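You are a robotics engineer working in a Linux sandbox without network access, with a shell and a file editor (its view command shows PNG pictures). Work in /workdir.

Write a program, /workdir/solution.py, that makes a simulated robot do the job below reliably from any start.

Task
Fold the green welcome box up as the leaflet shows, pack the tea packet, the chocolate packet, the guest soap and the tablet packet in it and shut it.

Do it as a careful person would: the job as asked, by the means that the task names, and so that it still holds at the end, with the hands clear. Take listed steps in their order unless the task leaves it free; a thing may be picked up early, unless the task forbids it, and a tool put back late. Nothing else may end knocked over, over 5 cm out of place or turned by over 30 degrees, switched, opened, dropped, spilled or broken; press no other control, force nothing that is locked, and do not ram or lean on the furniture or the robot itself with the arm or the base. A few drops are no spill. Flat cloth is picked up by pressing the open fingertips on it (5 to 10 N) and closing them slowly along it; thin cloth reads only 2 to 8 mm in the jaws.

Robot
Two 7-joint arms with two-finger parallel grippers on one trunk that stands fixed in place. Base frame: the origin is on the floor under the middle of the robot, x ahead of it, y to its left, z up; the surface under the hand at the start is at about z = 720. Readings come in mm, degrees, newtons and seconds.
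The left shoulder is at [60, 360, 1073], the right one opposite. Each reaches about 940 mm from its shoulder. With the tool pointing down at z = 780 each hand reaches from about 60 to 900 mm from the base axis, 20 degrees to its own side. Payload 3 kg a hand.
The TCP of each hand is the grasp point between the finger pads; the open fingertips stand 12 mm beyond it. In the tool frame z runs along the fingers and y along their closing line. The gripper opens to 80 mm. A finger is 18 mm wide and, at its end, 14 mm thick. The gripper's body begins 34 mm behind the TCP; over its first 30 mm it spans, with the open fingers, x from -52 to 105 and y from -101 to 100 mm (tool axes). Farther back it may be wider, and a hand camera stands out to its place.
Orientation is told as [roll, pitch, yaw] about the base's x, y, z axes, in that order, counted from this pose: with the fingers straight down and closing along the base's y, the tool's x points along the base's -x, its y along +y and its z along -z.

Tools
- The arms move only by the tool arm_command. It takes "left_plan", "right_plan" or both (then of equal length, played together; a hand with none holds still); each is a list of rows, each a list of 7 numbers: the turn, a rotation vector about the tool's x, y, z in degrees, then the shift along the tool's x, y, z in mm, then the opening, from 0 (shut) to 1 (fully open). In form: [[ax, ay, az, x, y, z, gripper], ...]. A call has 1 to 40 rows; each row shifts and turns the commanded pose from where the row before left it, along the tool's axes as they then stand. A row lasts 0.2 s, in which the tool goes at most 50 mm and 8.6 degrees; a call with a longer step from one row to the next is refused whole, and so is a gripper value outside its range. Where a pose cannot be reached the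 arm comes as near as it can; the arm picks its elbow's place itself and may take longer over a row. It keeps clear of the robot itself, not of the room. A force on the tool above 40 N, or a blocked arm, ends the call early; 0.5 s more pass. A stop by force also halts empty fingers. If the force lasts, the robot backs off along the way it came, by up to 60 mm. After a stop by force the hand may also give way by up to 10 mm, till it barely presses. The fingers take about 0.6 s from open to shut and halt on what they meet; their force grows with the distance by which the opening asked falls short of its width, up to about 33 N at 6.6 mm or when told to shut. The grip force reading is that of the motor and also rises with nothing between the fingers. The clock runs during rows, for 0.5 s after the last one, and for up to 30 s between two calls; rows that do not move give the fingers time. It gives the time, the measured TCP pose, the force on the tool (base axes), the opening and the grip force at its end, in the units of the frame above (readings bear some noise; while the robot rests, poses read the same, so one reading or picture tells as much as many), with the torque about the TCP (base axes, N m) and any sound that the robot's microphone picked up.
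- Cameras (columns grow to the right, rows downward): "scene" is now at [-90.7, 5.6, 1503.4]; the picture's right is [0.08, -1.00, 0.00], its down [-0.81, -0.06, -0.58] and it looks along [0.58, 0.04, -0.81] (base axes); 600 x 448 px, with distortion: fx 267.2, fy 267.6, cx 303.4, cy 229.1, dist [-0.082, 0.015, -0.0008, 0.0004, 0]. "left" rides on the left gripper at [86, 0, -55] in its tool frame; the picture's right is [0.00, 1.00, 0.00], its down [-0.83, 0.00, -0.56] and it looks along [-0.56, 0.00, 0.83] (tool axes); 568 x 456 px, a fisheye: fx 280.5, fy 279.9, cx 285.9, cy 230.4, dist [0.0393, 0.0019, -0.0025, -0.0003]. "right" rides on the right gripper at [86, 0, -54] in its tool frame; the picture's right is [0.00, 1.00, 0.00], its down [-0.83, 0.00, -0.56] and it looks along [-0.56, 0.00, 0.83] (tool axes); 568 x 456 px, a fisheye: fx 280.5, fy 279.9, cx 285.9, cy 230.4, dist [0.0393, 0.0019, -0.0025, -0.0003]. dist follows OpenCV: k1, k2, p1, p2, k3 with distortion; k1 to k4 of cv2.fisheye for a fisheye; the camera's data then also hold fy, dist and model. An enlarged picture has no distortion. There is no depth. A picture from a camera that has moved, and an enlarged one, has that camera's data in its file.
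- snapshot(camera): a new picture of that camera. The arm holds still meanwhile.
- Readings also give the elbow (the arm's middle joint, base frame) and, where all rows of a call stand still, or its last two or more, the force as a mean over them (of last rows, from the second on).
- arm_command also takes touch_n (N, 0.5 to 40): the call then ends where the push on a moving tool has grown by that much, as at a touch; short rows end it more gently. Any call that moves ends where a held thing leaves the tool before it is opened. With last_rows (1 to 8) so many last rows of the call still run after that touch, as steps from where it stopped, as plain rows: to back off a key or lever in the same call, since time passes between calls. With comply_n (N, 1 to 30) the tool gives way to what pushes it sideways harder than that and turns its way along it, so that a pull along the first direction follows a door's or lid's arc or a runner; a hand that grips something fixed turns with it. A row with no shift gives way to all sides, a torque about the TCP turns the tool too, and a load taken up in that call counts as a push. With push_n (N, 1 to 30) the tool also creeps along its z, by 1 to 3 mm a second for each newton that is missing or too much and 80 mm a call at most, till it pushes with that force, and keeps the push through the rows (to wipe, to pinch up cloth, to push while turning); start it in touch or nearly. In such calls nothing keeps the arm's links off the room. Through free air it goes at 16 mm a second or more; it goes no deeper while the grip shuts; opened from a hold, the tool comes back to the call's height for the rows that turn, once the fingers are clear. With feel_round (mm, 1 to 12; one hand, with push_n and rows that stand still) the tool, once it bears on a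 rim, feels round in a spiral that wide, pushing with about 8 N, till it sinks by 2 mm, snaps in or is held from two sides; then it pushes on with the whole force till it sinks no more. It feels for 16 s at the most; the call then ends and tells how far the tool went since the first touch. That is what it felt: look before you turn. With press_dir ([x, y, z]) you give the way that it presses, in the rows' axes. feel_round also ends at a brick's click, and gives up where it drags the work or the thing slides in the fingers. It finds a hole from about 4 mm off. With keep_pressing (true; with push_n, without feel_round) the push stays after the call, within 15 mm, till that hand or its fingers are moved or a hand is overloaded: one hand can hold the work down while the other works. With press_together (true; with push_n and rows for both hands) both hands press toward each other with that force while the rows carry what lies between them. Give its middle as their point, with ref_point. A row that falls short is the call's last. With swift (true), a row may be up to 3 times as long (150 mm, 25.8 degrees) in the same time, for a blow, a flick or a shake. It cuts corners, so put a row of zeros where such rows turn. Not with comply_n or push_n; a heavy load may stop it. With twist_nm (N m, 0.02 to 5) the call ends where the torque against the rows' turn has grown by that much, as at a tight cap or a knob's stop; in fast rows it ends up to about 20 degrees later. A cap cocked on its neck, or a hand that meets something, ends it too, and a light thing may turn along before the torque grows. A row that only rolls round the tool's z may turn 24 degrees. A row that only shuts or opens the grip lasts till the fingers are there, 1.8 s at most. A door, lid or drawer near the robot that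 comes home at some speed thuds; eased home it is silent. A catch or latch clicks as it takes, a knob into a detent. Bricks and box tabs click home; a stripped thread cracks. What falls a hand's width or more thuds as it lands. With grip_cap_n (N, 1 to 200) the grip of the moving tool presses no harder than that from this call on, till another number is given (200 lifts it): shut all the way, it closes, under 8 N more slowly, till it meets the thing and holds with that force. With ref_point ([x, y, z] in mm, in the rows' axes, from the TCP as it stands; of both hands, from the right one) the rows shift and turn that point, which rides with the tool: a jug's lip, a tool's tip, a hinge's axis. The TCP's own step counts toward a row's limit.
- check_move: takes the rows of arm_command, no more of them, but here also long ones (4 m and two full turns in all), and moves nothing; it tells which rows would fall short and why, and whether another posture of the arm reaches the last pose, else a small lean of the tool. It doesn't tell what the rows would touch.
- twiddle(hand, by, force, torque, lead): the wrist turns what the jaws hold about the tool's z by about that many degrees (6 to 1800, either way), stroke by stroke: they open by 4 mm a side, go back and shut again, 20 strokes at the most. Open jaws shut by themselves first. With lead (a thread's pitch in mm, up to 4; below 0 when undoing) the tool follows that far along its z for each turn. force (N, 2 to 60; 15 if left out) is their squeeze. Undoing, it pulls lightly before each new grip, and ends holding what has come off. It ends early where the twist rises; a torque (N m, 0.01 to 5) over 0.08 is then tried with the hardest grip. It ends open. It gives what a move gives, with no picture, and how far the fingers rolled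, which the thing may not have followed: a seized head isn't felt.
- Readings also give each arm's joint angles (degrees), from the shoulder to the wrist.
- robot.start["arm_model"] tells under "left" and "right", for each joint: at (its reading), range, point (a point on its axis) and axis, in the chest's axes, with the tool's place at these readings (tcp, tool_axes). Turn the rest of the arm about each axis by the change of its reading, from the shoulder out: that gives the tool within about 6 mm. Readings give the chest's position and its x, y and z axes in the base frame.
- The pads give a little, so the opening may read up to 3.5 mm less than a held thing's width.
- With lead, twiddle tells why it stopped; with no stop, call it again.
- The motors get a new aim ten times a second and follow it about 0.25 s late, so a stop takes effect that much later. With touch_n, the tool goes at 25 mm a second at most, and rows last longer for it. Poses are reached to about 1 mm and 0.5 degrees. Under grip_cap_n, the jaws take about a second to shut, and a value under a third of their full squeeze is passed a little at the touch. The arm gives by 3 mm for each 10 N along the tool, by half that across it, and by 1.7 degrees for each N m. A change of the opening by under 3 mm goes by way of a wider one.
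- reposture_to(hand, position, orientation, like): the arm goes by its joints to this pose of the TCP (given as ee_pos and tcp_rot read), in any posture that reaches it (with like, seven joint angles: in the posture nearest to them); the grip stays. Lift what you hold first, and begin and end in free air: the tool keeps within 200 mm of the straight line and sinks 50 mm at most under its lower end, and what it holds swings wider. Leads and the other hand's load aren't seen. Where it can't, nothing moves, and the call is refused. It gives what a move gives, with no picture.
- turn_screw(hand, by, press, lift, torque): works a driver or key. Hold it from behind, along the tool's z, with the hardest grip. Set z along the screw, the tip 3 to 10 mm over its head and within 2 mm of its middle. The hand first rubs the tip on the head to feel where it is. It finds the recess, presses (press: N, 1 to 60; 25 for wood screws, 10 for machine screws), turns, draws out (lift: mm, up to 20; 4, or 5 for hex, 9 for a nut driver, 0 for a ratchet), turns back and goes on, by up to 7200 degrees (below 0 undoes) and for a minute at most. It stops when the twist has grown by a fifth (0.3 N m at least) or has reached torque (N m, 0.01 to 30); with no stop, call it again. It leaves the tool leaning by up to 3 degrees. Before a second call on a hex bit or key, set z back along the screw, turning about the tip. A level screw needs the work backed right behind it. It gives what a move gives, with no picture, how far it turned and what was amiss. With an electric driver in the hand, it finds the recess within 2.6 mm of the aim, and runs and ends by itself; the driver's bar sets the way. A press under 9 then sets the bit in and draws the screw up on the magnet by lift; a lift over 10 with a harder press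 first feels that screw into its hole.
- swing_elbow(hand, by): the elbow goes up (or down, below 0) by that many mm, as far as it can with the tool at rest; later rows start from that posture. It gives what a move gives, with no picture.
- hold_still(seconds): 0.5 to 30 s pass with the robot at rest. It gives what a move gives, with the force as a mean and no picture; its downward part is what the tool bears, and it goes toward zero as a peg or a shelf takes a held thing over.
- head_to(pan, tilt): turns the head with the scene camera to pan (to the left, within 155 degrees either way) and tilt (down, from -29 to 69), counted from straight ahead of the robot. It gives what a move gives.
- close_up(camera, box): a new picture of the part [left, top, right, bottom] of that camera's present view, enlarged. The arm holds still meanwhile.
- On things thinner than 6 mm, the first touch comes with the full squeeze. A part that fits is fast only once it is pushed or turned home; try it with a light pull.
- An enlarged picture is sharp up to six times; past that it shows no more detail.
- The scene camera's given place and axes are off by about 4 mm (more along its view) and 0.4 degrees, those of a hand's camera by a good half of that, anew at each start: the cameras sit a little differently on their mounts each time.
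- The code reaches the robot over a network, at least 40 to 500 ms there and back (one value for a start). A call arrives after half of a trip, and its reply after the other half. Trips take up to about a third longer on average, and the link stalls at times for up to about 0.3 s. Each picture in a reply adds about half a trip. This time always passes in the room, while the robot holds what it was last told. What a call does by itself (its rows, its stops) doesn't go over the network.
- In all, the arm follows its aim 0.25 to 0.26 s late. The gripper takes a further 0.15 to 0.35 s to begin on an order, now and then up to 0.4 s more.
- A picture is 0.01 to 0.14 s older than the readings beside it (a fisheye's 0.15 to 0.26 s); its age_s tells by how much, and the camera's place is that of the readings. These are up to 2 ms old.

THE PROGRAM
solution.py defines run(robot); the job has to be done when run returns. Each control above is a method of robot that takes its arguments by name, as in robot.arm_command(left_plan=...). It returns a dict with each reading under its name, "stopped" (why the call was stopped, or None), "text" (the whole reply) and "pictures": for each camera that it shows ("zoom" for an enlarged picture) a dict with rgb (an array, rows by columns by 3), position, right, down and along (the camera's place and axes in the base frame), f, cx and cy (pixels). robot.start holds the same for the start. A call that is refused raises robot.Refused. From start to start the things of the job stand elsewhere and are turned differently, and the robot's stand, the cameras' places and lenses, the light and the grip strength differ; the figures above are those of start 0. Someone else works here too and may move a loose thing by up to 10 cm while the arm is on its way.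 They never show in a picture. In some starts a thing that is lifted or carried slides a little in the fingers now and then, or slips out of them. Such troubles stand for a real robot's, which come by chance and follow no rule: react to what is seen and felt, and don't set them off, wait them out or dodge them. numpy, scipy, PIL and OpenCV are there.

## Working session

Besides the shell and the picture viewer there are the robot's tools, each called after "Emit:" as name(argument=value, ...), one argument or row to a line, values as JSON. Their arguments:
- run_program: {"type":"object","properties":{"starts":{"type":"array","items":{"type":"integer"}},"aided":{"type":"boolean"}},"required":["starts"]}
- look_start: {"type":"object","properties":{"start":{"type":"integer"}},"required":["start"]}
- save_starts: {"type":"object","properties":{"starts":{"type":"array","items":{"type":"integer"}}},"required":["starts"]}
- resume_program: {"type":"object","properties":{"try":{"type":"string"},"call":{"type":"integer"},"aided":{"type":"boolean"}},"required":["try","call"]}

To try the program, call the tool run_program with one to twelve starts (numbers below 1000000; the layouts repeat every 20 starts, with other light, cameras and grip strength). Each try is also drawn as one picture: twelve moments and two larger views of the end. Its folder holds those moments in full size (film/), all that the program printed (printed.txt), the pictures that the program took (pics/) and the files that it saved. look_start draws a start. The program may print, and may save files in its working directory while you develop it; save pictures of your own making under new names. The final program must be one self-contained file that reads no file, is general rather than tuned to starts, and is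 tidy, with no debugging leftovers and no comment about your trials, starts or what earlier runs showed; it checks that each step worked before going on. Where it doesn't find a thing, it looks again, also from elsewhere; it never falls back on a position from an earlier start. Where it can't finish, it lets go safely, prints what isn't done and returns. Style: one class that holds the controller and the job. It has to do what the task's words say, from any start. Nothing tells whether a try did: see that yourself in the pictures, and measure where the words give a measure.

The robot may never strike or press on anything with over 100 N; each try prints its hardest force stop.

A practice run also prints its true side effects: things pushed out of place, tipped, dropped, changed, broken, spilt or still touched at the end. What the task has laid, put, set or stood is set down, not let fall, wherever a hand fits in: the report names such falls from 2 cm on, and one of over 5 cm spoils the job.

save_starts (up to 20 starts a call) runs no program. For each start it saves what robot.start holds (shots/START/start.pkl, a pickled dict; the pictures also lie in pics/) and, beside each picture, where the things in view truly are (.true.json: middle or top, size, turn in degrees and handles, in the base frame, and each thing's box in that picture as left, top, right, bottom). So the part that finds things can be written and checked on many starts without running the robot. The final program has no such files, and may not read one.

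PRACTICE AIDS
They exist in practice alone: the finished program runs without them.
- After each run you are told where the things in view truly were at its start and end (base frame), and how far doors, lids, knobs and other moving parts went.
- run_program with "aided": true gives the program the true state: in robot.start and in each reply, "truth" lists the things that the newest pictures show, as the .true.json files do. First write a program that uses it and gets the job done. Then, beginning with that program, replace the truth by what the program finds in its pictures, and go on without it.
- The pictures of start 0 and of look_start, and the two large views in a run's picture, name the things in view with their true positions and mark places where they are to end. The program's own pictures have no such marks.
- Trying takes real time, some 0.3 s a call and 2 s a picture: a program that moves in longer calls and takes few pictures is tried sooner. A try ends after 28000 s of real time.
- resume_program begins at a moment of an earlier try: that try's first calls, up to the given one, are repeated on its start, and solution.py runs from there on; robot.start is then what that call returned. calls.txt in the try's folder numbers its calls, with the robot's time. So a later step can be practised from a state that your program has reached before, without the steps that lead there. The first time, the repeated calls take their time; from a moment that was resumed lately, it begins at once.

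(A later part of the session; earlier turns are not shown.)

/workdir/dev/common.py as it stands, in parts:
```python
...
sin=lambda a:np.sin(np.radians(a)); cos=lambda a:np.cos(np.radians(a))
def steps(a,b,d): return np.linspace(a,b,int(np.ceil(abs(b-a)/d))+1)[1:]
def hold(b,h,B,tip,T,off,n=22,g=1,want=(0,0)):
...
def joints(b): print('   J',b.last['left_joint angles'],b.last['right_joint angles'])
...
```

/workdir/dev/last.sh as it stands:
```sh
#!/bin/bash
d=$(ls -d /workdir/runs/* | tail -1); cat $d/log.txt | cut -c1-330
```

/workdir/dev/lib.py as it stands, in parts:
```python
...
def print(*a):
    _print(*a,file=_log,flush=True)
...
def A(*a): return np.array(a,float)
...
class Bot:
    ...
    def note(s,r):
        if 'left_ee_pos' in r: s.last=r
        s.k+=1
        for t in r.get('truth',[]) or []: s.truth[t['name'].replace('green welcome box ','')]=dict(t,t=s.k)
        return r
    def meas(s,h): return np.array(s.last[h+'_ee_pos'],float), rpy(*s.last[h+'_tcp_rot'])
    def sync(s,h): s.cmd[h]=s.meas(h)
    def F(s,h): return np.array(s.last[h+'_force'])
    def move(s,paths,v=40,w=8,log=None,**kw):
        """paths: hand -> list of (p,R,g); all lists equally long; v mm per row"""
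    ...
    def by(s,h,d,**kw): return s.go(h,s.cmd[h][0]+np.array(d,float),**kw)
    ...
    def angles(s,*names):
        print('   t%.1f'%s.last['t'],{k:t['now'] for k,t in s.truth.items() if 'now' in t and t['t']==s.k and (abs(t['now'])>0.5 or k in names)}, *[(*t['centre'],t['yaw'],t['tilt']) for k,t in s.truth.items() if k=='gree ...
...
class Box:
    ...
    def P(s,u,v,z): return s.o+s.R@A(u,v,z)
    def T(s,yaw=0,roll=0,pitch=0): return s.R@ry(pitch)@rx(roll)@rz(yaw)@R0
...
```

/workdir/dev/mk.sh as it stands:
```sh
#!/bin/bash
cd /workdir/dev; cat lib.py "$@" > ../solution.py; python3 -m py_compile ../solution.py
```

```bash
cd /workdir/dev; cat >> common.py <<'E'
def Rv(ax,a): return Rot.from_rotvec(np.radians(a)*np.array(ax,float)).as_matrix()
def edge_lift(b,P,B,e,n,T0,side,N,h1,path,between=None,W=44):
    """e: edge point (u,v) midway between fingers; n inward unit (u,v); side: +-1, lateral side of corner 1 along t=z x n; path: [(inward,height)] of the edge"""
    n=B.R@A(*n,0); t=np.cross([0,0,1.],n)*side; up=A(0,0,1); hw=W/2+14
    sx=np.sign(n@T0[:,0]); sy=np.sign(t@T0[:,1]); c1=A(9*sx,hw*sy,12); c2=A(9*sx,-hw*sy,12)
    E=B.P(*e,0); g=W/80
    def R(roll,yaw): return Rv(np.cross(t,n),yaw)@Rv(np.cross(t,up),roll)@Rv(np.cross(up,n),1)@T0
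    def pose(c,p,roll,yaw): Q=R(roll,yaw); return (p-Q@c,Q,g)
    p1=E+hw*t-4*n
    b.move({P:[pose(c1,p1+25*up,-1.5,2.5)]}); b.sync(P); b.move({P:[pose(c1,p1+3*up,-1.5,2.5),S]},v=10); b.sync(P)
    b.by(P,[0,0,-8],v=.8,touch_n=1.5)
    if between: between()
    b.by(P,2*n+.3*up,v=1); pd=list(b.cmd[P][1].T@n)
    b.move({P:[S]*5},push_n=N,press_dir=pd,log='push'); b.angles()
    p1=b.cmd[P][0]+b.cmd[P][1]@c1; print('corner1',B.R.T@(p1-B.o)); rho=np.degrees(np.arcsin((h1-1.5)/(2*hw)))
    hs=[q[1] for q in path]; ins=[q[0] for q in path]; d1=np.interp(h1,hs,ins)
    w=[pose(c1,p1+up*h1*s+n*d1*s*s,-1.5+(rho+1.5)*s,2.5) for s in steps(0,1,.25)]
    w.append(pose(c1,p1+up*h1+n*d1,rho,0)); p2=w[-1][0]+w[-1][1]@c2
    w.append(pose(c2,p2,rho,-2))
    b.move({P:w},push_n=N,press_dir=pd,log='hand'); b.angles()
    p2=b.cmd[P][0]+b.cmd[P][1]@c2; print('corner2',B.R.T@(p2-B.o),b.F(Rr))
    w=[pose(c2,p2+up*(h-h1)+n*(d-d1),rho,-2) for d,h in path if h>h1+1]
    b.move({P:w},push_n=N,press_dir=pd,log='arc'); b.angles()
    p2=b.cmd[P][0]+b.cmd[P][1]@c2; print('corner2',B.R.T@(p2-B.o),b.F(Rr))
def chain(a,rel,ls):
    th=np.cumsum([a]+list(rel)); return A(sum(l*cos(x) for l,x in zip(ls,th)),sum(l*sin(x) for l,x in zip(ls,th))),th[-1]
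E
cat > e23.py <<'E'
def run(robot):
    b=Bot(robot); B=Box(374,23.3,-.5); H,P=Rr,L
    b.by(P,[-50,0,15],v=10); b.by(P,[0,0,60]); b.sync(P); b.angles()
    b.by(H,[0,0,14],v=5); b.sync(H)
    TH=B.T(yaw=90,roll=20); oH=(9,0,12)
    b.move({H:[B.pose((0,-190,12),TH,oH)+(1,)],P:[B.pose((270,-30,100),B.T(0),(9,0,12))+(.55,)]}); b.sync(H); b.sync(P)
    ls=(59,109.5,52.4); rel=lambda a:A(.5,.1)*min(a,16)
    ed=lambda a:chain(a,rel(a),ls)
    path=[(220.9-ed(a)[0][0],ed(a)[0][1]) for a in np.arange(0,16.1,1.)]
    edge_lift(b,P,B,(277.4,-42),(-1,0),B.T(0),-1,4.5,12,path,between=lambda:hold(b,H,B,(0,-190),TH,oH,n=24,want=(2,0)))
    off=(9,0,12)
    def pt(a):
        (u,z),th=ed(a); v=np.interp(a,[16,60],[-42,0]); d=A(cos(th),0,sin(th)); tip=A(56.5+u,v,1.5+z)
        ov=np.interp(a,[16,30],[12,20])
        tip=tip+(A(0,0,-ov) if th<90 else -ov*d+1.5*A(d[2],0,-d[0]))
        return B.pose(tip,B.T(0),off)+(.55,)
    a0=16
    for a in (30,50,80,110,130,136):
        r=b.move({P:[pt(t) for t in steps(a0,a,3)]},v=15,log=f'to{a}'); b.angles(); a0=a
        if r['stopped']: return
    b.note(robot.hold_still(seconds=3)); b.angles()
    b.move({P:[pt(t) for t in steps(136,60,6)]},v=30,log='back'); b.angles(); b.by(P,[0,0,40]); b.angles(); joints(b)
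E
./mk.sh common.py e23.py
```

```text
(no output)
```

Emit:
resume_program(
  try="036_start0",
  call=56,
  aided=true,
)

```text
start 0: the program ran to its end; ended at 169 s after 25 calls; force stops 0; side effects: wb box right inner is still touched; picture: runs/038_start0/film.png
truly, at the start (base frame, mm): green welcome box middle [365.0, 25.0, 721.0], turned -89.0 degrees; tea packet middle [620.0, 201.0, 731.0], turned 140.0 degrees; green welcome box inside top [369.0, 25.0, 723.0], turned -89.0 degrees; chocolate packet middle [545.0, 311.0, 728.0], turned -176.0 degrees; guest soap middle [633.0, -224.0, 729.0], turned -53.0 degrees; tablet packet middle [533.0, -238.0, 729.0], turned 161.0 degrees; green welcome box right lid wing middle [539.0, -80.0, 721.0], turned to 0.0 degrees (shut 90.0, open 0.0); green welcome box right back ear middle [453.0, -93.0, 721.0], turned to 0.0 degrees (shut 90.0, open 0.0); welcome box leaflet middle [800.0, -64.0, 853.0], turned -91.0 degrees; green welcome box right inner wall middle [370.0, -169.0, 721.0], turned to 0.0 degrees (shut 90.0, open 0.0); green welcome box left back ear middle [447.0, 147.0, 721.0], turned to 0.0 degrees (shut 90.0, open 0.0); green welcome box right wall top middle [369.0, -136.0, 721.0], turned to 0.0 degrees (shut 90.0, open 0.0); green welcome box left lid wing middle [533.0, 138.0, 721.0], turned to 0.0 degrees (shut 90.0, open 0.0); green welcome box left inner wall middle [360.0, 218.0, 721.0], turned to 0.0 degrees (shut 90.0, open 0.0); green welcome box left wall top middle [361.0, 185.0, 721.0], turned to 0.0 degrees (shut 90.0, open 0.0); green welcome box right outer wall middle [368.0, -103.0, 721.0], turned to -0.0 degrees (shut 90.0, open 0.0)
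truly, at the end (base frame, mm): green welcome box middle [366.0, 24.0, 723.0], turned -88.0 degrees; tea packet middle [620.0, 201.0, 731.0], turned 140.0 degrees; green welcome box inside top [370.0, 24.0, 724.0], turned -88.0 degrees; chocolate packet middle [545.0, 311.0, 728.0], turned -176.0 degrees; guest soap middle [633.0, -224.0, 729.0], turned -53.0 degrees; tablet packet middle [533.0, -238.0, 729.0], turned 161.0 degrees; green welcome box right inner wall middle [373.0, -169.0, 721.0], turned to 0.8 degrees (shut 90.0, open 0.0); green welcome box right wall top middle [372.0, -137.0, 721.0], turned to 0.3 degrees (shut 90.0, open 0.0); green welcome box right outer wall middle [371.0, -104.0, 722.0], turned to -1.1 degrees (shut 90.0, open 0.0); green welcome box right front ear middle [308.0, -98.0, 750.0], turned to -1.0 degrees (shut 90.0, open 0.0); green welcome box right back ear middle [455.0, -93.0, 722.0], turned to 0.1 degrees (shut 90.0, open 0.0); green welcome box right lid wing middle [540.0, -79.0, 731.0], turned to 0.1 degrees (shut 90.0, open 0.0); green welcome box front wall middle [305.0, 22.0, 751.0], turned to 79.5 degrees (shut 90.0, open 0.0); green welcome box back wall middle [453.0, 27.0, 722.0], turned to -1.1 degrees (shut 90.0, open 0.0); green welcome box lid middle [536.0, 29.0, 731.0], turned to 10.6 degrees (shut 90.0, open 0.0); green welcome box tuck flap middle [616.0, 32.0, 744.0], turned to 0.8 degrees (shut 90.0, open 0.0)
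truly, parts that move: green welcome box right lid wing turns from 90 (shut) to 0 (open) degrees: 0 at the start, 0 to 0.1 on the way, 0.1 at the end; green welcome box right back ear turns from 90 (shut) to 0 (open) degrees: 0 at the start, 0 to 0.2 on the way, 0.1 at the end; green welcome box right inner wall turns from 90 (shut) to 0 (open) degrees: 0 at the start, 0 to 0.9 on the way, 0.8 at the end; green welcome box left back ear turns from 90 (shut) to 0 (open) degrees: 0 at the start, 0 to 0.3 on the way, 0.3 at the end; green welcome box right wall top turns from 90 (shut) to 0 (open) degrees: 0 at the start, -0.5 to 0.5 on the way, 0.3 at the end; green welcome box left lid wing turns from 90 (shut) to 0 (open) degrees: 0 at the start, 0 to 0 on the way, 0 at the end; green welcome box left inner wall turns from 90 (shut) to 0 (open) degrees: 0 at the start, 0 to 0 on the way, 0 at the end; green welcome box left wall top turns from 90 (shut) to 0 (open) degrees: 0 at the start, 0 to 0 on the way, 0 at the end
```

```bash
cd /workdir/dev; ./last.sh
```

```text
t125.4  l [285.8 -16.9 773.5] err[ 0.8  0.5 -1.6] 0.1d F[-0.2  0.5 -0.8] g0.0  stops so far: 1, the hardest at 46 N
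t126.5  l [286.7 -15.6 835.2] err[1.7 1.8 0.1] 0.2d F[-0.4 -1.4  0. ] g0.0  stops so far: 1, the hardest at 46 N
   t126.5 {'front wall': 79.6, 'right front ear': -1.0, 'left front ear': -1.0} (374.0, 23.0, 722.0, -90.0, 0)
t127.7  r [ 372.  -150.   750.5] err[ 0.5  0.2 -0.5] 0.1d F[-0.4 -0.6  0. ] g79.8  stops so far: 1, the hardest at 46 N
t130.3  r [ 371.1 -162.2  746. ] err[-1.3  0.1 -0.4] 0.3d F[-0.1 -0.3  0.1] g79.8 l [651.3  -9.5 830.1] err[-1.4 -0.4 -1.9] 0.5d F[-0.4 -1.  -1.4] g44.2  stops so far: 1, the hardest at 46 N
t131.4  l [666.2 -20.7 758.8] err[ 0.8 -0.2  0.7] 0.1d F[ 0.4 -1.2  1.3] g44.2  stops so far: 1, the hardest at 46 N
t132.8  l [664.6 -21.7 734.9] err[-0.8 -1.2 -1.2] 0.1d F[-0.3  0.9 -0.1] g44.2  stops so far: 1, the hardest at 46 N
t134.1  l [664.4 -21.3 733.5] err[0. 0. 0.] 0.0d F[ 1.1 -0.2  0.3] g44.2 stopped in row 3 (left hand): F changed by as much as was asked; the c stops so far: 1, the hardest at 46 N
t134.9  r [ 372.1 -162.1  741.2] err[-0.3  0.2 -0.2] 0.3d F[-0.5  0.2  0.8] g79.8  stops so far: 1, the hardest at 46 N
t136.3  r [ 373.3 -161.8  737.6] err[0. 0. 0.] 0.0d F[ 0.  -0.1  1. ] g79.8 stopped in row 4 (right hand): F changed by as much as was asked; the  stops so far: 1, the hardest at 46 N
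t137.6 press r [ 373.4 -161.7  737.1] err[0. 0. 0.] 0.0d F[-1.4 -4.  23.1] g79.9  stops so far: 1, the hardest at 46 N
t139.0 trim r [ 373.4 -161.7  737.1] err[0. 0. 0.] 0.0d F[-2.1 -3.9 22.2] g79.9  stops so far: 1, the hardest at 46 N
t140.5 trim r [ 373.4 -161.7  737.1] err[0. 0. 0.] 0.0d F[-2.7  0.  25.3] g79.9  stops so far: 1, the hardest at 46 N
t141.7  l [661.7 -21.4 734.5] err[-0.7 -0.1  0.7] 0.1d F[-1.   0.  -0.4] g44.2  stops so far: 1, the hardest at 46 N
t143.4 push l [660.5 -20.2 734.6] err[0. 0. 0.] 0.0d F[ 4.6  1.2 -0.8] g44.1  stops so far: 1, the hardest at 46 N
   t143.4 {'right front ear': -1.0} (373.0, 23.0, 722.0, -90.0, 0)
corner1 [276.8  -5.7   1.4]
t145.2 hand l [658.8 -23.3 739.6] err[0. 0. 0.] 0.0d F[ 2.4 -0.4 -0.2] g44.2  stops so far: 1, the hardest at 46 N
   t145.2 {'right inner wall': 0.6, 'right front ear': -1.0, 'lid': 1.6} (373.0, 23.0, 722.0, -90.0, 0)
corner2 [275.4 -77.7   2.3] [-2.6 -1.5 22.6]
t148.7 arc l [643.2 -23.3 810.5] err[0. 0. 0.] 0.0d F[ 1.9  0.4 -0.5] g44.2  stops so far: 1, the hardest at 46 N
   t148.7 {'right inner wall': 0.8, 'right outer wall': -0.6, 'right front ear': -1.0, 'tuck flap': 2.9, 'lid': 10.9} (372.0, 23.0, 722.0, -90.0, 0)
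corner2 [259.5 -77.7  73.2] [-2.6 -0.6 21.6]
t150.6 to30 l [617.5  -8.8 845.3] err[ 0.5 -1.3  1.5] 0.4d F[ 3.2 -2.   1.1] g44.2  stops so far: 1, the hardest at 46 N
   t150.6 {'right inner wall': 0.9, 'right outer wall': -1.6, 'right front ear': -1.0, 'tuck flap': 5.3, 'lid': 22.0} (366.0, 24.0, 722.0, -88.0, 0)
t152.6 to50 l [561.4  11.6 896.9] err[-0.5 -0.5  0.1] 0.1d F[-0.1  0.   0.7] g44.1  stops so far: 1, the hardest at 46 N
   t152.6 {'right inner wall': 0.9, 'front wall': 79.5, 'right outer wall': -1.3, 'right front ear': -1.0, 'back wall': -1.3, 'tuck flap': 0.8, 'lid': 10.6} (366.0, 24.0, 723.0, -88.0, 0)
t155.3 to80 l [455.   22.2 933.7] err[ 1.1 -0.4  0.3] 0.0d F[ 0.   0.2 -0.5] g44.1  stops so far: 1, the hardest at 46 N
   t155.3 {'right inner wall': 0.8, 'front wall': 79.5, 'right outer wall': -1.2, 'right front ear': -1.0, 'back wall': -1.3, 'lid': 10.6} (366.0, 24.0, 723.0, -88.0, 0)
t158.0 to110 l [352.9  22.8 914.5] err[-0.3 -0.7 -0. ] 0.0d F[0.2 0.  0.1] g44.1  stops so far: 1, the hardest at 46 N
   t158.0 {'right inner wall': 0.8, 'front wall': 79.5, 'right outer wall': -1.2, 'right front ear': -1.0, 'back wall': -1.2, 'left front ear': -1.0} (366.0, 24.0, 723.0, -88.0, 0)
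t160.0 to130 l [297.6  23.8 873.7] err[ 1.1 -0.2 -0.4] 0.0d F[-0.1  0.9  0. ] g44.1  stops so far: 1, the hardest at 46 N
   t160.0 {'right inner wall': 0.8, 'front wall': 79.5, 'right outer wall': -1.1, 'right front ear': -1.0, 'back wall': -1.2, 'left front ear': -1.0} (366.0, 24.0, 723.0, -88.0, 0)
t161.0 to136 l [283.   23.3 858.3] err[ 0.4 -0.8 -0.1] 0.0d F[ 0.8 -0.1 -0.2] g44.1  stops so far: 1, the hardest at 46 N
   t161.0 {'right inner wall': 0.8, 'front wall': 79.5, 'right outer wall': -1.1, 'right front ear': -1.0, 'back wall': -1.2, 'left front ear': -1.0} (366.0, 24.0, 723.0, -88.0, 0)
   t164.7 {'right inner wall': 0.8, 'front wall': 79.5, 'right outer wall': -1.1, 'right front ear': -1.0, 'back wall': -1.2, 'left front ear': -1.0} (366.0, 24.0, 723.0, -88.0, 0)
t167.9 back l [527.9  21.5 916.1] err[-0.4 -0.5  0.9] 0.2d F[-0.6 -0.5 -0.9] g44.1  stops so far: 1, the hardest at 46 N
   t167.9 {'right inner wall': 0.8, 'front wall': 79.5, 'right outer wall': -1.1, 'right front ear': -1.0, 'back wall': -1.1, 'tuck flap': 0.8, 'lid': 10.6} (366.0, 24.0, 723.0, -88.0, 0)
t168.8  l [525.8  22.3 956.3] err[-2.5  0.3  1.1] 0.0d F[-0.3 -0.3 -0.9] g44.1  stops so far: 1, the hardest at 46 N
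   t168.8 {'right inner wall': 0.8, 'front wall': 79.5, 'right outer wall': -1.1, 'right front ear': -1.0, 'back wall': -1.1, 'tuck flap': 0.8, 'lid': 10.6} (366.0, 24.0, 723.0, -88.0, 0)
   J [56.0, 13.5, -20.6, 120.0, 6.4, 47.5, 31.0] [-5.4, 33.0, 15.6, 155.6, -47.9, -15.3, -35.4]
```

```bash
cd /workdir/dev; python3 - <<'E'
s=open('common.py').read()
a=s.index("    w=[pose(c2,p2+up*(h-h1)")
b=s.index("def chain")
s=s[:a]+"    return p2,lambda p,roll=rho,yaw=-2:pose(c2,p,roll,yaw),rho\n"+s[b:]
open('common.py','w').write(s)
E
cat > e23.py <<'E'
def run(robot):
    b=Bot(robot); B=Box(374,23.3,-.5); H,P=Rr,L
    b.by(P,[-50,0,15],v=10); b.by(P,[0,0,60]); b.sync(P); b.angles()
    b.by(H,[0,0,14],v=5); b.sync(H)
    TH=B.T(yaw=90,roll=20); oH=(9,0,12)
    b.move({H:[B.pose((0,-190,12),TH,oH)+(1,)],P:[B.pose((270,-30,100),B.T(0),(9,0,12))+(.55,)]}); b.sync(H); b.sync(P)
    ls=(59,109.5,52.4); rel=lambda a:A(.82,.2)*min(a,16)
    ed=lambda a:chain(a,rel(a),ls)
    path=[(220.9-ed(a)[0][0],ed(a)[0][1]) for a in np.arange(0,16.1,1.)]
    p2,pose,rho=edge_lift(b,P,B,(277.4,-22),(-1,0),B.T(0),-1,2.8,24,path,between=lambda:hold(b,H,B,(0,-190),TH,oH,n=27,want=(2,0)),W=60)
    a1=np.interp(24,[q[1] for q in path],np.arange(0,16.1,1.)); q=B.R.T@(p2-B.o); u0=q[0]-ed(a1)[0][0]; print('a1',a1,'u0',u0)
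    def pt(a):
        (u,z),th=ed(a); d=A(cos(th),0,sin(th)); tip=A(u0+u,q[1],z)
        ov=np.interp(a,[a1,35,45,70],[24-q[2],11,11,20])
        tip=tip+(A(0,0,-ov) if th<90 else -ov*d)
        return pose(B.P(*tip),np.interp(a,[50,80],[rho,0]))
    a0=a1
    for a in (12,20,30,45,70,110,130,136):
        r=b.move({P:[pt(t) for t in steps(a0,a,2 if a<50 else 4)]},v=15,log=f'to{a}'); b.angles(); a0=a
        if r['stopped']: return
    b.note(robot.hold_still(seconds=3)); b.angles()
    b.move({P:[pt(t) for t in steps(136,60,6)]},v=30,log='back'); b.angles(); b.by(P,[0,0,40]); b.angles(); joints(b)
E
./mk.sh common.py e23.py
```

```text
(no output)
```

Emit:
resume_program(
  try="036_start0",
  call=56,
  aided=true,
)

```text
start 0: the program ran to its end; ended at 168 s after 26 calls; force stops 0; side effects: wb box right inner is still touched; picture: runs/039_start0/film.png
truly, at the start (base frame, mm): green welcome box middle [365.0, 25.0, 721.0], turned -89.0 degrees; tea packet middle [620.0, 201.0, 731.0], turned 140.0 degrees; green welcome box inside top [369.0, 25.0, 723.0], turned -89.0 degrees; chocolate packet middle [545.0, 311.0, 728.0], turned -176.0 degrees; guest soap middle [633.0, -224.0, 729.0], turned -53.0 degrees; tablet packet middle [533.0, -238.0, 729.0], turned 161.0 degrees; green welcome box right lid wing middle [539.0, -80.0, 721.0], turned to 0.0 degrees (shut 90.0, open 0.0); green welcome box right back ear middle [453.0, -93.0, 721.0], turned to 0.0 degrees (shut 90.0, open 0.0); welcome box leaflet middle [800.0, -64.0, 853.0], turned -91.0 degrees; green welcome box right inner wall middle [370.0, -169.0, 721.0], turned to 0.0 degrees (shut 90.0, open 0.0); green welcome box left back ear middle [447.0, 147.0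, 721.0], turned to 0.0 degrees (shut 90.0, open 0.0); green welcome box right wall top middle [369.0, -136.0, 721.0], turned to 0.0 degrees (shut 90.0, open 0.0); green welcome box left lid wing middle [533.0, 138.0, 721.0], turned to 0.0 degrees (shut 90.0, open 0.0); green welcome box left inner wall middle [360.0, 218.0, 721.0], turned to 0.0 degrees (shut 90.0, open 0.0); green welcome box left wall top middle [361.0, 185.0, 721.0], turned to 0.0 degrees (shut 90.0, open 0.0); green welcome box right outer wall middle [368.0, -103.0, 721.0], turned to -0.0 degrees (shut 90.0, open 0.0)
truly, at the end (base frame, mm): green welcome box middle [373.0, 23.0, 722.0], turned -90.0 degrees; tea packet middle [620.0, 201.0, 731.0], turned 140.0 degrees; green welcome box inside top [377.0, 23.0, 723.0], turned -90.0 degrees; chocolate packet middle [545.0, 311.0, 728.0], turned -176.0 degrees; guest soap middle [633.0, -224.0, 729.0], turned -53.0 degrees; tablet packet middle [533.0, -238.0, 729.0], turned 161.0 degrees; green welcome box right inner wall middle [372.0, -170.0, 721.0], turned to 0.8 degrees (shut 90.0, open 0.0); green welcome box right wall top middle [372.0, -137.0, 721.0], turned to -0.7 degrees (shut 90.0, open 0.0); green welcome box right outer wall middle [372.0, -105.0, 722.0], turned to -0.0 degrees (shut 90.0, open 0.0); green welcome box tuck flap middle [462.0, 23.0, 912.0], turned to 1.5 degrees (shut 90.0, open 0.0); green welcome box right front ear middle [310.0, -96.0, 749.0], turned to -1.0 degrees (shut 90.0, open 0.0); green welcome box right back ear middle [439.0, -97.0, 748.0], turned to 0.1 degrees (shut 90.0, open 0.0); green welcome box right lid wing middle [455.0, -85.0, 832.0], turned to 0.1 degrees (shut 90.0, open 0.0);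 green welcome box lid middle [456.0, 23.0, 831.0], turned to 16.1 degrees (shut 90.0, open 0.0); green welcome box front wall middle [311.0, 24.0, 750.0], turned to 79.6 degrees (shut 90.0, open 0.0); green welcome box back wall middle [440.0, 23.0, 749.0], turned to 68.7 degrees (shut 90.0, open 0.0)
truly, parts that move: green welcome box right lid wing turns from 90 (shut) to 0 (open) degrees: 0 at the start, 0 to 0.1 on the way, 0.1 at the end; green welcome box right back ear turns from 90 (shut) to 0 (open) degrees: 0 at the start, 0 to 0.1 on the way, 0.1 at the end; green welcome box right inner wall turns from 90 (shut) to 0 (open) degrees: 0 at the start, 0 to 1 on the way, 0.8 at the end; green welcome box left back ear turns from 90 (shut) to 0 (open) degrees: 0 at the start, 0 to 0 on the way, 0 at the end; green welcome box right wall top turns from 90 (shut) to 0 (open) degrees: 0 at the start, -0.7 to 0.3 on the way, -0.7 at the end; green welcome box left lid wing turns from 90 (shut) to 0 (open) degrees: 0 at the start, 0 to 0 on the way, 0 at the end; green welcome box left inner wall turns from 90 (shut) to 0 (open) degrees: 0 at the start, 0 to 0 on the way, 0 at the end; green welcome box left wall top turns from 90 (shut) to 0 (open) degrees: 0 at the start, 0 to 0 on the way, 0 at the end
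```

```bash
cd /workdir/dev; ./last.sh | sed 's/ stops so far.*//' | tail -n +12
```

```text
t139.9 trim r [ 372.8 -162.2  737.2] err[0. 0. 0.] 0.0d F[-3.  -2.7 26.1] g79.7 
t141.2 trim r [ 372.8 -162.2  737.2] err[0. 0. 0.] 0.0d F[-3.3 -3.5 25.5] g79.7 
t142.4  l [662.6  -1.2 734.2] err[-0.1 -0.2 -0.1] 0.1d F[ 0.2 -0.4  0.2] g60.2 
t144.1 push l [661.3  -1.1 734.6] err[0. 0. 0.] 0.0d F[ 2.8 -0.1  1. ] g60.2 
   t144.1 {'right front ear': -1.0} (373.0, 23.0, 722.0, -90.0, 0)
corner1 [276.8  21.3   1.1]
t145.9 hand l [660.2  -3.8 745.6] err[0. 0. 0.] 0.0d F[ 4.2  0.9 -0.2] g60.0 
   t145.9 {'right inner wall': 0.6, 'right front ear': -1.0, 'lid': 2.4} (373.0, 23.0, 722.0, -90.0, 0)
corner2 [276.5 -63.6   2.4] [-2.1 -1.2 26.2]
a1 3.7853006966914178 u0 56.97389704766522
t147.5 to12 l [649.1  -3.3 798.6] err[ 1.1  0.3 -0.1] 0.4d F[6.5 0.  1.1] g60.0 
   t147.5 {'right inner wall': 0.6, 'right front ear': -1.0, 'tuck flap': 3.3, 'lid': 10.8} (373.0, 23.0, 722.0, -90.0, 0)
t149.0 to20 l [630.   -2.9 838.3] err[-0.3  0.6  0.3] 0.4d F[4.9 0.7 1. ] g59.9 
   t149.0 {'right wall top': -0.6, 'right inner wall': 0.7, 'right front ear': -1.0, 'tuck flap': 5.3, 'lid': 18.8} (372.0, 23.0, 722.0, -90.0, 0)
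t150.7 to30 l [607.4  -1.9 872.5] err[-0.7  1.4 -0. ] 0.3d F[ 2.  -0.1 -0.2] g60.0 
   t150.7 {'right inner wall': 1.0, 'front wall': 79.6, 'right outer wall': -1.6, 'right front ear': -1.0, 'tuck flap': 5.2, 'lid': 21.0} (372.0, 23.0, 722.0, -90.0, 0)
t152.9 to45 l [565.2  -2.9 912.6] err[-0.4  0.  -0.1] 0.3d F[ 2.  -0.7  0.8] g60.1 
   t152.9 {'right wall top': -0.7, 'right inner wall': 0.8, 'front wall': 79.6, 'right front ear': -1.0, 'tuck flap': 5.1, 'lid': 21.7} (372.0, 23.0, 722.0, -90.0, 0)
t154.9 to70 l [475.5   1.4 932.8] err[-2.2  0.2  0.5] 0.5d F[ 1.8 -0.2  0.2] g59.9 
   t154.9 {'right wall top': -0.7, 'right inner wall': 0.8, 'right front ear': -1.0, 'back wall': 53.3, 'tuck flap': 4.8, 'lid': 35.5} (372.0, 23.0, 722.0, -90.0, 0)
t157.8 to110 l [341.1   4.1 906.5] err[-0.8  0.5  1.1] 0.4d F[0.6 0.4 2. ] g59.9 
   t157.8 {'right wall top': -0.7, 'right inner wall': 0.8, 'front wall': 79.6, 'right front ear': -1.0, 'tuck flap': 3.8, 'lid': 31.4} (372.0, 23.0, 722.0, -90.0, 0)
t159.4 to130 l [288.9   4.3 860.9] err[ 0.3  0.2 -0.1] 0.5d F[0.  0.6 1.5] g59.9 
   t159.4 {'right wall top': -0.7, 'right inner wall': 0.8, 'front wall': 79.6, 'right front ear': -1.0, 'tuck flap': 3.4, 'lid': 29.9} (372.0, 23.0, 722.0, -90.0, 0)
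t160.5 to136 l [275.8   5.1 844.4] err[-0.2  0.9  0. ] 0.5d F[1.2 0.1 0.4] g59.8 
   t160.5 {'right wall top': -0.7, 'right inner wall': 0.8, 'front wall': 79.6, 'right front ear': -1.0, 'tuck flap': 3.2, 'lid': 28.9} (372.0, 23.0, 722.0, -90.0, 0)
   t164.1 {'right wall top': -0.7, 'right inner wall': 0.8, 'front wall': 79.6, 'right front ear': -1.0, 'tuck flap': 3.2, 'lid': 28.7} (373.0, 23.0, 722.0, -90.0, 0)
t167.3 back l [514.2  -0.  931.1] err[-0.5  0.6  1.2] 0.4d F[0.3 1.2 0. ] g59.7 
   t167.3 {'right wall top': -0.7, 'right inner wall': 0.8, 'front wall': 79.6, 'right front ear': -1.0, 'tuck flap': 1.5, 'lid': 16.1} (373.0, 23.0, 722.0, -90.0, 0)
t168.2  l [514.6  -0.8 968.2] err[-0.1 -0.2 -1.7] 0.5d F[-0.4 -1.  -0.7] g59.7 
   t168.2 {'right wall top': -0.7, 'right inner wall': 0.8, 'front wall': 79.6, 'right front ear': -1.0, 'back wall': 68.7, 'tuck flap': 1.5, 'lid': 16.1} (373.0, 23.0, 722.0, -90.0, 0)
   J [66.5, 16.5, -27.5, 114.1, -0.9, 56.2, 37.3] [-5.4, 33.1, 15.4, 155.7, -47.9, -15.7, -35.4]
```

```bash
cd /workdir/dev; grep -E " 14[2-7]\.[0-9] s" ../runs/039_start0/calls.txt; cat > e24.py <<'E'
def run(robot):
    b=Bot(robot); B=Box(374,23.3,-.5); H,P=Rr,L
    ls=(59,109.5,52.4); rel=lambda a:A(.8,.2)*min(a,14)
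    ed=lambda a:chain(a,rel(a),ls)
    Q=b.cmd[P][1]; c2=A(9,-44,12); p2=b.cmd[P][0]+Q@c2; n=B.R@A(-1,0,0)
    a1=3.8; q=B.R.T@(p2-B.o); u0=q[0]-ed(a1)[0][0]; print(q,u0)
    def pt(a,ov,R=Q):
        (u,z),th=ed(a); d=A(cos(th),0,sin(th)); tip=A(u0+u,q[1],z)
        tip=tip+(A(0,0,-ov) if th<90 else -ov*d)
        return (B.P(*tip)-R@c2,R,None)
    a0=a1; ov=24-q[2]; pd=list(Q.T@n)
    for a,N,d in ((10,2.3,1.),(20,2.3,1.5),(35,1.7,2),(62,1.4,3)):
        sh=b.cmd[P][0]-pt(a0,ov)[0]
        r=b.move({P:[(pt(t,ov)[0]+sh,None,None) for t in steps(a0,a,d)]},v=15,push_n=N,press_dir=pd,log=f'to{a}'); b.angles(); a0=a
        print('  c2',B.R.T@(b.cmd[P][0]+Q@c2-B.o),'shift',b.cmd[P][0]-pt(a0,ov)[0],b.truth['tuck flap']['handles'])
        if r['stopped']: return
    for a in (100,139):
        r=b.move({P:[pt(t,ov,Rv(n,0)@Q) for t in steps(a0+4,a,4)]},v=15,log=f'to{a}'); b.angles(); a0=a-4
    b.note(robot.hold_still(seconds=5)); b.angles()
    b.move({P:[pt(t,ov) for t in steps(136,58,6)]},v=30,log='back'); b.angles(); b.by(P,[0,0,40]); b.angles(); joints(b)
E
./mk.sh common.py e24.py
```

```text
69 142.4 s arm_command
70 144.1 s arm_command
71 145.9 s arm_command
72 147.5 s arm_command
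```

Emit:
resume_program(
  try="039_start0",
  call=71,
  aided=true,
)

```text
start 0: the program ran to its end; ended at 170 s after 9 calls; force stops 0; side effects: wb box right inner is still touched; picture: runs/040_start0/film.png
truly, at the start (base frame, mm): green welcome box middle [365.0, 25.0, 721.0], turned -89.0 degrees; tea packet middle [620.0, 201.0, 731.0], turned 140.0 degrees; green welcome box inside top [369.0, 25.0, 723.0], turned -89.0 degrees; chocolate packet middle [545.0, 311.0, 728.0], turned -176.0 degrees; guest soap middle [633.0, -224.0, 729.0], turned -53.0 degrees; tablet packet middle [533.0, -238.0, 729.0], turned 161.0 degrees; green welcome box right lid wing middle [539.0, -80.0, 721.0], turned to 0.0 degrees (shut 90.0, open 0.0); green welcome box right back ear middle [453.0, -93.0, 721.0], turned to 0.0 degrees (shut 90.0, open 0.0); welcome box leaflet middle [800.0, -64.0, 853.0], turned -91.0 degrees; green welcome box right inner wall middle [370.0, -169.0, 721.0], turned to 0.0 degrees (shut 90.0, open 0.0); green welcome box left back ear middle [447.0, 147.0, 721.0], turned to 0.0 degrees (shut 90.0, open 0.0); green welcome box right wall top middle [369.0, -136.0, 721.0], turned to 0.0 degrees (shut 90.0, open 0.0); green welcome box left lid wing middle [533.0, 138.0, 721.0], turned to 0.0 degrees (shut 90.0, open 0.0); green welcome box left inner wall middle [360.0, 218.0, 721.0], turned to 0.0 degrees (shut 90.0, open 0.0); green welcome box left wall top middle [361.0, 185.0, 721.0], turned to 0.0 degrees (shut 90.0, open 0.0); green welcome box right outer wall middle [368.0, -103.0, 721.0], turned to -0.0 degrees (shut 90.0, open 0.0)
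truly, at the end (base frame, mm): green welcome box middle [373.0, 23.0, 722.0], turned -90.0 degrees; tea packet middle [620.0, 201.0, 731.0], turned 140.0 degrees; green welcome box inside top [377.0, 23.0, 723.0], turned -90.0 degrees; chocolate packet middle [545.0, 311.0, 728.0], turned -176.0 degrees; guest soap middle [633.0, -224.0, 729.0], turned -53.0 degrees; tablet packet middle [533.0, -238.0, 729.0], turned 161.0 degrees; green welcome box right inner wall middle [373.0, -170.0, 721.0], turned to 0.8 degrees (shut 90.0, open 0.0); green welcome box right wall top middle [373.0, -138.0, 721.0], turned to -0.2 degrees (shut 90.0, open 0.0); green welcome box right outer wall middle [373.0, -105.0, 722.0], turned to -0.6 degrees (shut 90.0, open 0.0); green welcome box right front ear middle [311.0, -97.0, 750.0], turned to -1.0 degrees (shut 90.0, open 0.0); green welcome box right back ear middle [458.0, -97.0, 724.0], turned to 0.1 degrees (shut 90.0, open 0.0); green welcome box right lid wing middle [544.0, -86.0, 729.0], turned to 0.1 degrees (shut 90.0, open 0.0); green welcome box front wall middle [312.0, 23.0, 750.0], turned to 79.5 degrees (shut 90.0, open 0.0); green welcome box back wall middle [460.0, 23.0, 724.0], turned to 3.7 degrees (shut 90.0, open 0.0); green welcome box lid middle [544.0, 22.0, 728.0], turned to -1.0 degrees (shut 90.0, open 0.0); green welcome box tuck flap middle [624.0, 22.0, 732.0], turned to 0.5 degrees (shut 90.0, open 0.0)
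truly, parts that move: green welcome box right lid wing turns from 90 (shut) to 0 (open) degrees: 0 at the start, 0 to 0.1 on the way, 0.1 at the end; green welcome box right back ear turns from 90 (shut) to 0 (open) degrees: 0 at the start, 0 to 0.1 on the way, 0.1 at the end; green welcome box right inner wall turns from 90 (shut) to 0 (open) degrees: 0 at the start, 0 to 1 on the way, 0.8 at the end; green welcome box left back ear turns from 90 (shut) to 0 (open) degrees: 0 at the start, 0 to 0 on the way, 0 at the end; green welcome box right wall top turns from 90 (shut) to 0 (open) degrees: 0 at the start, -0.5 to 0.1 on the way, -0.2 at the end; green welcome box left lid wing turns from 90 (shut) to 0 (open) degrees: 0 at the start, 0 to 0 on the way, 0 at the end; green welcome box left inner wall turns from 90 (shut) to 0 (open) degrees: 0 at the start, 0 to 0 on the way, 0 at the end; green welcome box left wall top turns from 90 (shut) to 0 (open) degrees: 0 at the start, 0 to 0 on the way, 0 at the end
```

```bash
cd /workdir/dev; ./last.sh | sed 's/ stops so far.*//'
```

```text
[275.9 -64.    2.2] 56.32963170190061
t147.7 to10 l [652.6  -4.  782.7] err[0. 0. 0.] 0.0d F[ 2.1 -1.  -1.5] g60.0 
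   t147.7 {'right inner wall': 0.9, 'tuck flap': 1.9, 'right outer wall': -0.7, 'right front ear': -1.0, 'lid': 8.1} (373.0, 23.0, 722.0, -90.0, 0)
  c2 [268.7 -63.8  39.5] shift [ 0.8  0.1 -0.7] [[634.0, 23.0, 779.0]]
t149.8 to20 l [638.8  -3.3 827. ] err[0. 0. 0.] 0.0d F[ 1.4 -0.2 -0.7] g60.0 
   t149.8 {'right inner wall': 1.0, 'tuck flap': 4.0, 'right outer wall': -1.1, 'right front ear': -1.0, 'lid': 13.0} (373.0, 23.0, 722.0, -90.0, 0)
  c2 [254.9 -63.3  83.8] shift [ 6.   0.7 -0.6] [[621.0, 23.0, 813.0]]
t152.0 to35 l [619.2  -3.6 873.7] err[0. 0. 0.] 0.0d F[-0.4  0.4  0.5] g60.0 
   t152.0 {'right inner wall': 0.9, 'tuck flap': 0.6, 'right outer wall': -0.9, 'right front ear': -1.0, 'lid': -1.0, 'front wall': 79.5} (373.0, 23.0, 722.0, -90.0, 0)
  c2 [235.3 -63.7 130.5] shift [20.4  0.1 -0.1] [[642.0, 23.0, 734.0]]
t154.4 to62 l [529.4  -2.6 929.5] err[0. 0. 0.] 0.0d F[ 0.8 -0.5  0.1] g60.0 
   t154.4 {'right inner wall': 0.9, 'tuck flap': 0.6, 'right outer wall': -0.8, 'right front ear': -1.0, 'lid': -1.0, 'front wall': 79.5, 'back wall': 3.7} (373.0, 23.0, 722.0, -90.0, 0)
  c2 [145.5 -63.5 186.3] shift [17.1  0.3  0.3] [[642.0, 22.0, 733.0]]
t157.5 to100 l [378.6  -1.  932.4] err[0.6 0.7 1.1] 0.4d F[-0.6 -1.5  1.1] g60.0 
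   t157.5 {'right inner wall': 0.8, 'right outer wall': -0.8, 'right front ear': -1.0, 'lid': -1.0, 'front wall': 79.5, 'back wall': 3.7, 'left front ear': -1.0} (373.0, 23.0, 722.0, -90.0, 0)
t160.1 to139 l [273.6  -0.7 851.1] err[0.1 0.1 0.9] 0.3d F[0.1 0.  0.2] g60.0 
   t160.1 {'right inner wall': 0.8, 'right outer wall': -0.7, 'right front ear': -1.0, 'front wall': 79.5, 'back wall': 3.7, 'left front ear': -1.0} (373.0, 23.0, 722.0, -90.0, 0)
   t165.8 {'right inner wall': 0.8, 'right outer wall': -0.7, 'right front ear': -1.0, 'front wall': 79.5, 'back wall': 3.7, 'left front ear': -1.0} (373.0, 23.0, 722.0, -90.0, 0)
t169.2 back l [526.4  -2.7 924.5] err[-0.2  0.3  0.9] 0.4d F[0.  0.2 0.3] g60.0 
   t169.2 {'right inner wall': 0.8, 'right outer wall': -0.6, 'right front ear': -1.0, 'lid': -1.0, 'front wall': 79.5, 'back wall': 3.7} (373.0, 23.0, 722.0, -90.0, 0)
t170.0  l [525.7  -2.9 964.4] err[-0.9  0.1  0.8] 0.4d F[-0.4 -0.1 -0.2] g60.0 
   t170.0 {'right inner wall': 0.8, 'right outer wall': -0.6, 'right front ear': -1.0, 'lid': -1.0, 'front wall': 79.5, 'back wall': 3.7} (373.0, 23.0, 722.0, -90.0, 0)
   J [64.8, 20.3, -25.7, 109.0, -4.1, 61.1, 39.4] [-5.3, 33.2, 15.2, 155.8, -47.6, -16.0, -35.3]
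```

```bash
cd /workdir/dev; cat > e24.py <<'E'
def run(robot):
    b=Bot(robot); B=Box(373,23.3,-.5); H,P=Rr,L
    ls=(59,109.5,52.4); rel=lambda a:A(.8,.2)*min(a,14)
    ed=lambda a:chain(a,rel(a),ls)
    Q=b.cmd[P][1]; c2=A(9,-44,12); p2=b.cmd[P][0]+Q@c2; n=B.R@A(-1,0,0)
    q=B.R.T@(p2-B.o); aa=np.arange(0,20,.5); a1=np.interp(q[2]+10,[ed(a)[0][1] for a in aa],aa); u0=q[0]-ed(a1)[0][0]; print(q,a1,u0)
    def pt(a,R=Q):
        (u,z),th=ed(a); d=A(cos(th),0,sin(th)); tip=A(np.interp(a,[60,80],[u0,56.5])+u,q[1],z); ov=np.interp(a,[60,80],[10,18])
        tip=tip+(A(0,0,-ov) if th<90 else -ov*d)
        return (B.P(*tip)-R@c2,R,None)
    a0=a1
    for a in (20,35,62,100,139):
        r=b.move({P:[pt(t) for t in steps(a0,a,2 if a<40 else 4)]},v=15,log=f'to{a}'); b.angles(); a0=a
        print('  c2',B.R.T@(b.meas(P)[0]+Q@c2-B.o),B.R.T@(A(*b.truth['tuck flap']['handles'][0])-B.o))
        if r['stopped']: return
    b.note(robot.hold_still(seconds=5)); b.angles()
    b.move({P:[pt(t) for t in steps(136,58,6)]},v=30,log='back'); b.angles(); b.by(P,[0,0,40]); b.angles(); joints(b)
E
./mk.sh common.py e24.py
```

```text
(no output)
```

Emit:
resume_program(
  try="040_start0",
  call=72,
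  aided=true,
)

```text
start 0: the program ran to its end; ended at 169 s after 8 calls; force stops 0; side effects: wb box right inner is still touched; picture: runs/041_start0/film.png
truly, at the start (base frame, mm): green welcome box middle [365.0, 25.0, 721.0], turned -89.0 degrees; tea packet middle [620.0, 201.0, 731.0], turned 140.0 degrees; green welcome box inside top [369.0, 25.0, 723.0], turned -89.0 degrees; chocolate packet middle [545.0, 311.0, 728.0], turned -176.0 degrees; guest soap middle [633.0, -224.0, 729.0], turned -53.0 degrees; tablet packet middle [533.0, -238.0, 729.0], turned 161.0 degrees; green welcome box right lid wing middle [539.0, -80.0, 721.0], turned to 0.0 degrees (shut 90.0, open 0.0); green welcome box right back ear middle [453.0, -93.0, 721.0], turned to 0.0 degrees (shut 90.0, open 0.0); welcome box leaflet middle [800.0, -64.0, 853.0], turned -91.0 degrees; green welcome box right inner wall middle [370.0, -169.0, 721.0], turned to 0.0 degrees (shut 90.0, open 0.0); green welcome box left back ear middle [447.0, 147.0, 721.0], turned to 0.0 degrees (shut 90.0, open 0.0); green welcome box right wall top middle [369.0, -136.0, 721.0], turned to 0.0 degrees (shut 90.0, open 0.0); green welcome box left lid wing middle [533.0, 138.0, 721.0], turned to 0.0 degrees (shut 90.0, open 0.0); green welcome box left inner wall middle [360.0, 218.0, 721.0], turned to 0.0 degrees (shut 90.0, open 0.0); green welcome box left wall top middle [361.0, 185.0, 721.0], turned to 0.0 degrees (shut 90.0, open 0.0); green welcome box right outer wall middle [368.0, -103.0, 721.0], turned to -0.0 degrees (shut 90.0, open 0.0)
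truly, at the end (base frame, mm): green welcome box middle [373.0, 23.0, 722.0], turned -90.0 degrees; tea packet middle [620.0, 201.0, 731.0], turned 140.0 degrees; green welcome box inside top [377.0, 23.0, 723.0], turned -90.0 degrees; chocolate packet middle [545.0, 311.0, 728.0], turned -176.0 degrees; guest soap middle [633.0, -224.0, 729.0], turned -53.0 degrees; tablet packet middle [533.0, -238.0, 729.0], turned 161.0 degrees; green welcome box right inner wall middle [373.0, -170.0, 721.0], turned to 0.8 degrees (shut 90.0, open 0.0); green welcome box right wall top middle [373.0, -138.0, 721.0], turned to -0.7 degrees (shut 90.0, open 0.0); green welcome box right outer wall middle [373.0, -105.0, 722.0], turned to -0.0 degrees (shut 90.0, open 0.0); green welcome box tuck flap middle [467.0, 23.0, 913.0], turned to 1.5 degrees (shut 90.0, open 0.0); green welcome box right front ear middle [311.0, -97.0, 749.0], turned to -1.0 degrees (shut 90.0, open 0.0); green welcome box right back ear middle [436.0, -97.0, 749.0], turned to -1.1 degrees (shut 90.0, open 0.0); green welcome box right lid wing middle [453.0, -86.0, 834.0], turned to 0.1 degrees (shut 90.0, open 0.0); green welcome box lid middle [453.0, 23.0, 833.0], turned to 1.3 degrees (shut 90.0, open 0.0); green welcome box front wall middle [311.0, 23.0, 750.0], turned to 79.6 degrees (shut 90.0, open 0.0); green welcome box back wall middle [436.0, 23.0, 751.0], turned to 77.7 degrees (shut 90.0, open 0.0)
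truly, parts that move: green welcome box right lid wing turns from 90 (shut) to 0 (open) degrees: 0 at the start, 0 to 0.1 on the way, 0.1 at the end; green welcome box right back ear turns from 90 (shut) to 0 (open) degrees: 0 at the start, -4.5 to 0.1 on the way, -1.1 at the end; green welcome box right inner wall turns from 90 (shut) to 0 (open) degrees: 0 at the start, 0 to 1.5 on the way, 0.8 at the end; green welcome box left back ear turns from 90 (shut) to 0 (open) degrees: 0 at the start, 0 to 0 on the way, 0 at the end; green welcome box right wall top turns from 90 (shut) to 0 (open) degrees: 0 at the start, -0.7 to 0.9 on the way, -0.7 at the end; green welcome box left lid wing turns from 90 (shut) to 0 (open) degrees: 0 at the start, 0 to 0 on the way, 0 at the end; green welcome box left inner wall turns from 90 (shut) to 0 (open) degrees: 0 at the start, 0 to 0 on the way, 0 at the end; green welcome box left wall top turns from 90 (shut) to 0 (open) degrees: 0 at the start, 0 to 0 on the way, 0 at the end
```

```bash
cd /workdir/dev; ./last.sh | sed 's/ stops so far.*//'
```

```text
[269.6 -63.9  40.1] 8.032379281129659 54.82833388706763
t149.5 to20 l [631.4  -3.1 839.4] err[ 1.3  0.7 -0. ] 0.1d F[ 2.1 -0.3 -1.6] g60.0 
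   t149.5 {'right inner wall': 1.5, 'right wall top': 0.9, 'tuck flap': 3.7, 'right outer wall': -3.0, 'right front ear': -1.0, 'lid': 12.6} (373.0, 23.0, 723.0, -90.0, 1)
  c2 [248.6 -63.2  96.2] [240.    2.8 108. ]
t151.8 to35 l [596.8  -2.2 884.9] err[ 0.7  1.3 -0.7] 0.1d F[ 0.   0.  -0.9] g60.0 
   t151.8 {'right inner wall': 1.2, 'right wall top': 0.7, 'tuck flap': 4.4, 'right outer wall': -2.5, 'right front ear': -1.0, 'lid': 14.2, 'front wall': 79.6} (373.0, 23.0, 723.0, -90.0, 1)
  c2 [214.  -62.6 141.7] [207.    2.5 150. ]
t153.8 to62 l [509.7  -0.3 939.9] err[-0.1  2.5 -0.3] 0.1d F[ 1.5 -0.9  0. ] g59.8 
   t153.8 {'right inner wall': 1.0, 'tuck flap': 4.4, 'right outer wall': -1.9, 'right front ear': -1.0, 'lid': 13.1, 'front wall': 79.6} (373.0, 23.0, 722.0, -90.0, 0)
  c2 [126.9 -61.4 196.7] [123.    1.8 203. ]
t156.4 to100 l [375.2   1.5 934.9] err[-0.2  3.1  0.1] 0.2d F[ 0.8  0.3 -0.9] g59.8 
   t156.4 {'right inner wall': 0.9, 'tuck flap': 2.0, 'right outer wall': -0.8, 'right front ear': -1.0, 'lid': 9.8, 'back wall': 101.9} (373.0, 23.0, 722.0, -90.0, 0)
  c2 [ -7.6 -60.8 191.7] [-14.    0.6 202. ]
t159.1 to139 l [268.9   1.2 855. ] err[-0.2  1.9  3. ] 0.2d F[ 1.5 -1.1 -0.8] g59.8 
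   t159.1 {'right inner wall': 0.8, 'right wall top': -0.7, 'tuck flap': 2.6, 'right front ear': -1.0, 'right back ear': -1.7, 'lid': 14.8, 'front wall': 79.6} (373.0, 23.0, 722.0, -90.0, 0)
  c2 [-113.9  -62.   111.8] [-122.    -1.4  114. ]
   t164.7 {'right inner wall': 0.8, 'right wall top': -0.7, 'tuck flap': 2.6, 'right front ear': -1.0, 'right back ear': -4.5, 'lid': 13.5, 'front wall': 79.6} (373.0, 23.0, 722.0, -90.0, 0)
t168.1 back l [523.9  -1.6 937.1] err[-0.   1.3  1.6] 0.3d F[0.3 0.2 0.3] g59.9 
   t168.1 {'right inner wall': 0.8, 'right wall top': -0.7, 'tuck flap': 1.5, 'right front ear': -1.0, 'right back ear': -1.1, 'lid': 1.3, 'front wall': 79.6} (373.0, 23.0, 722.0, -90.0, 0)
t169.0  l [522.2  -0.7 976.2] err[-1.7  2.2  0.7] 0.2d F[ 0.4 -0.1  0.1] g59.9 
   t169.0 {'right inner wall': 0.8, 'right wall top': -0.7, 'tuck flap': 1.5, 'right front ear': -1.0, 'right back ear': -1.1, 'lid': 1.3, 'front wall': 79.6, 'back wall': 77.7} (373.0, 23.0, 722.0, -90.0, 0)
   J [67.4, 19.0, -28.2, 109.4, -4.2, 62.1, 39.4] [-5.3, 33.2, 15.3, 155.8, -47.6, -16.0, -35.3]
```

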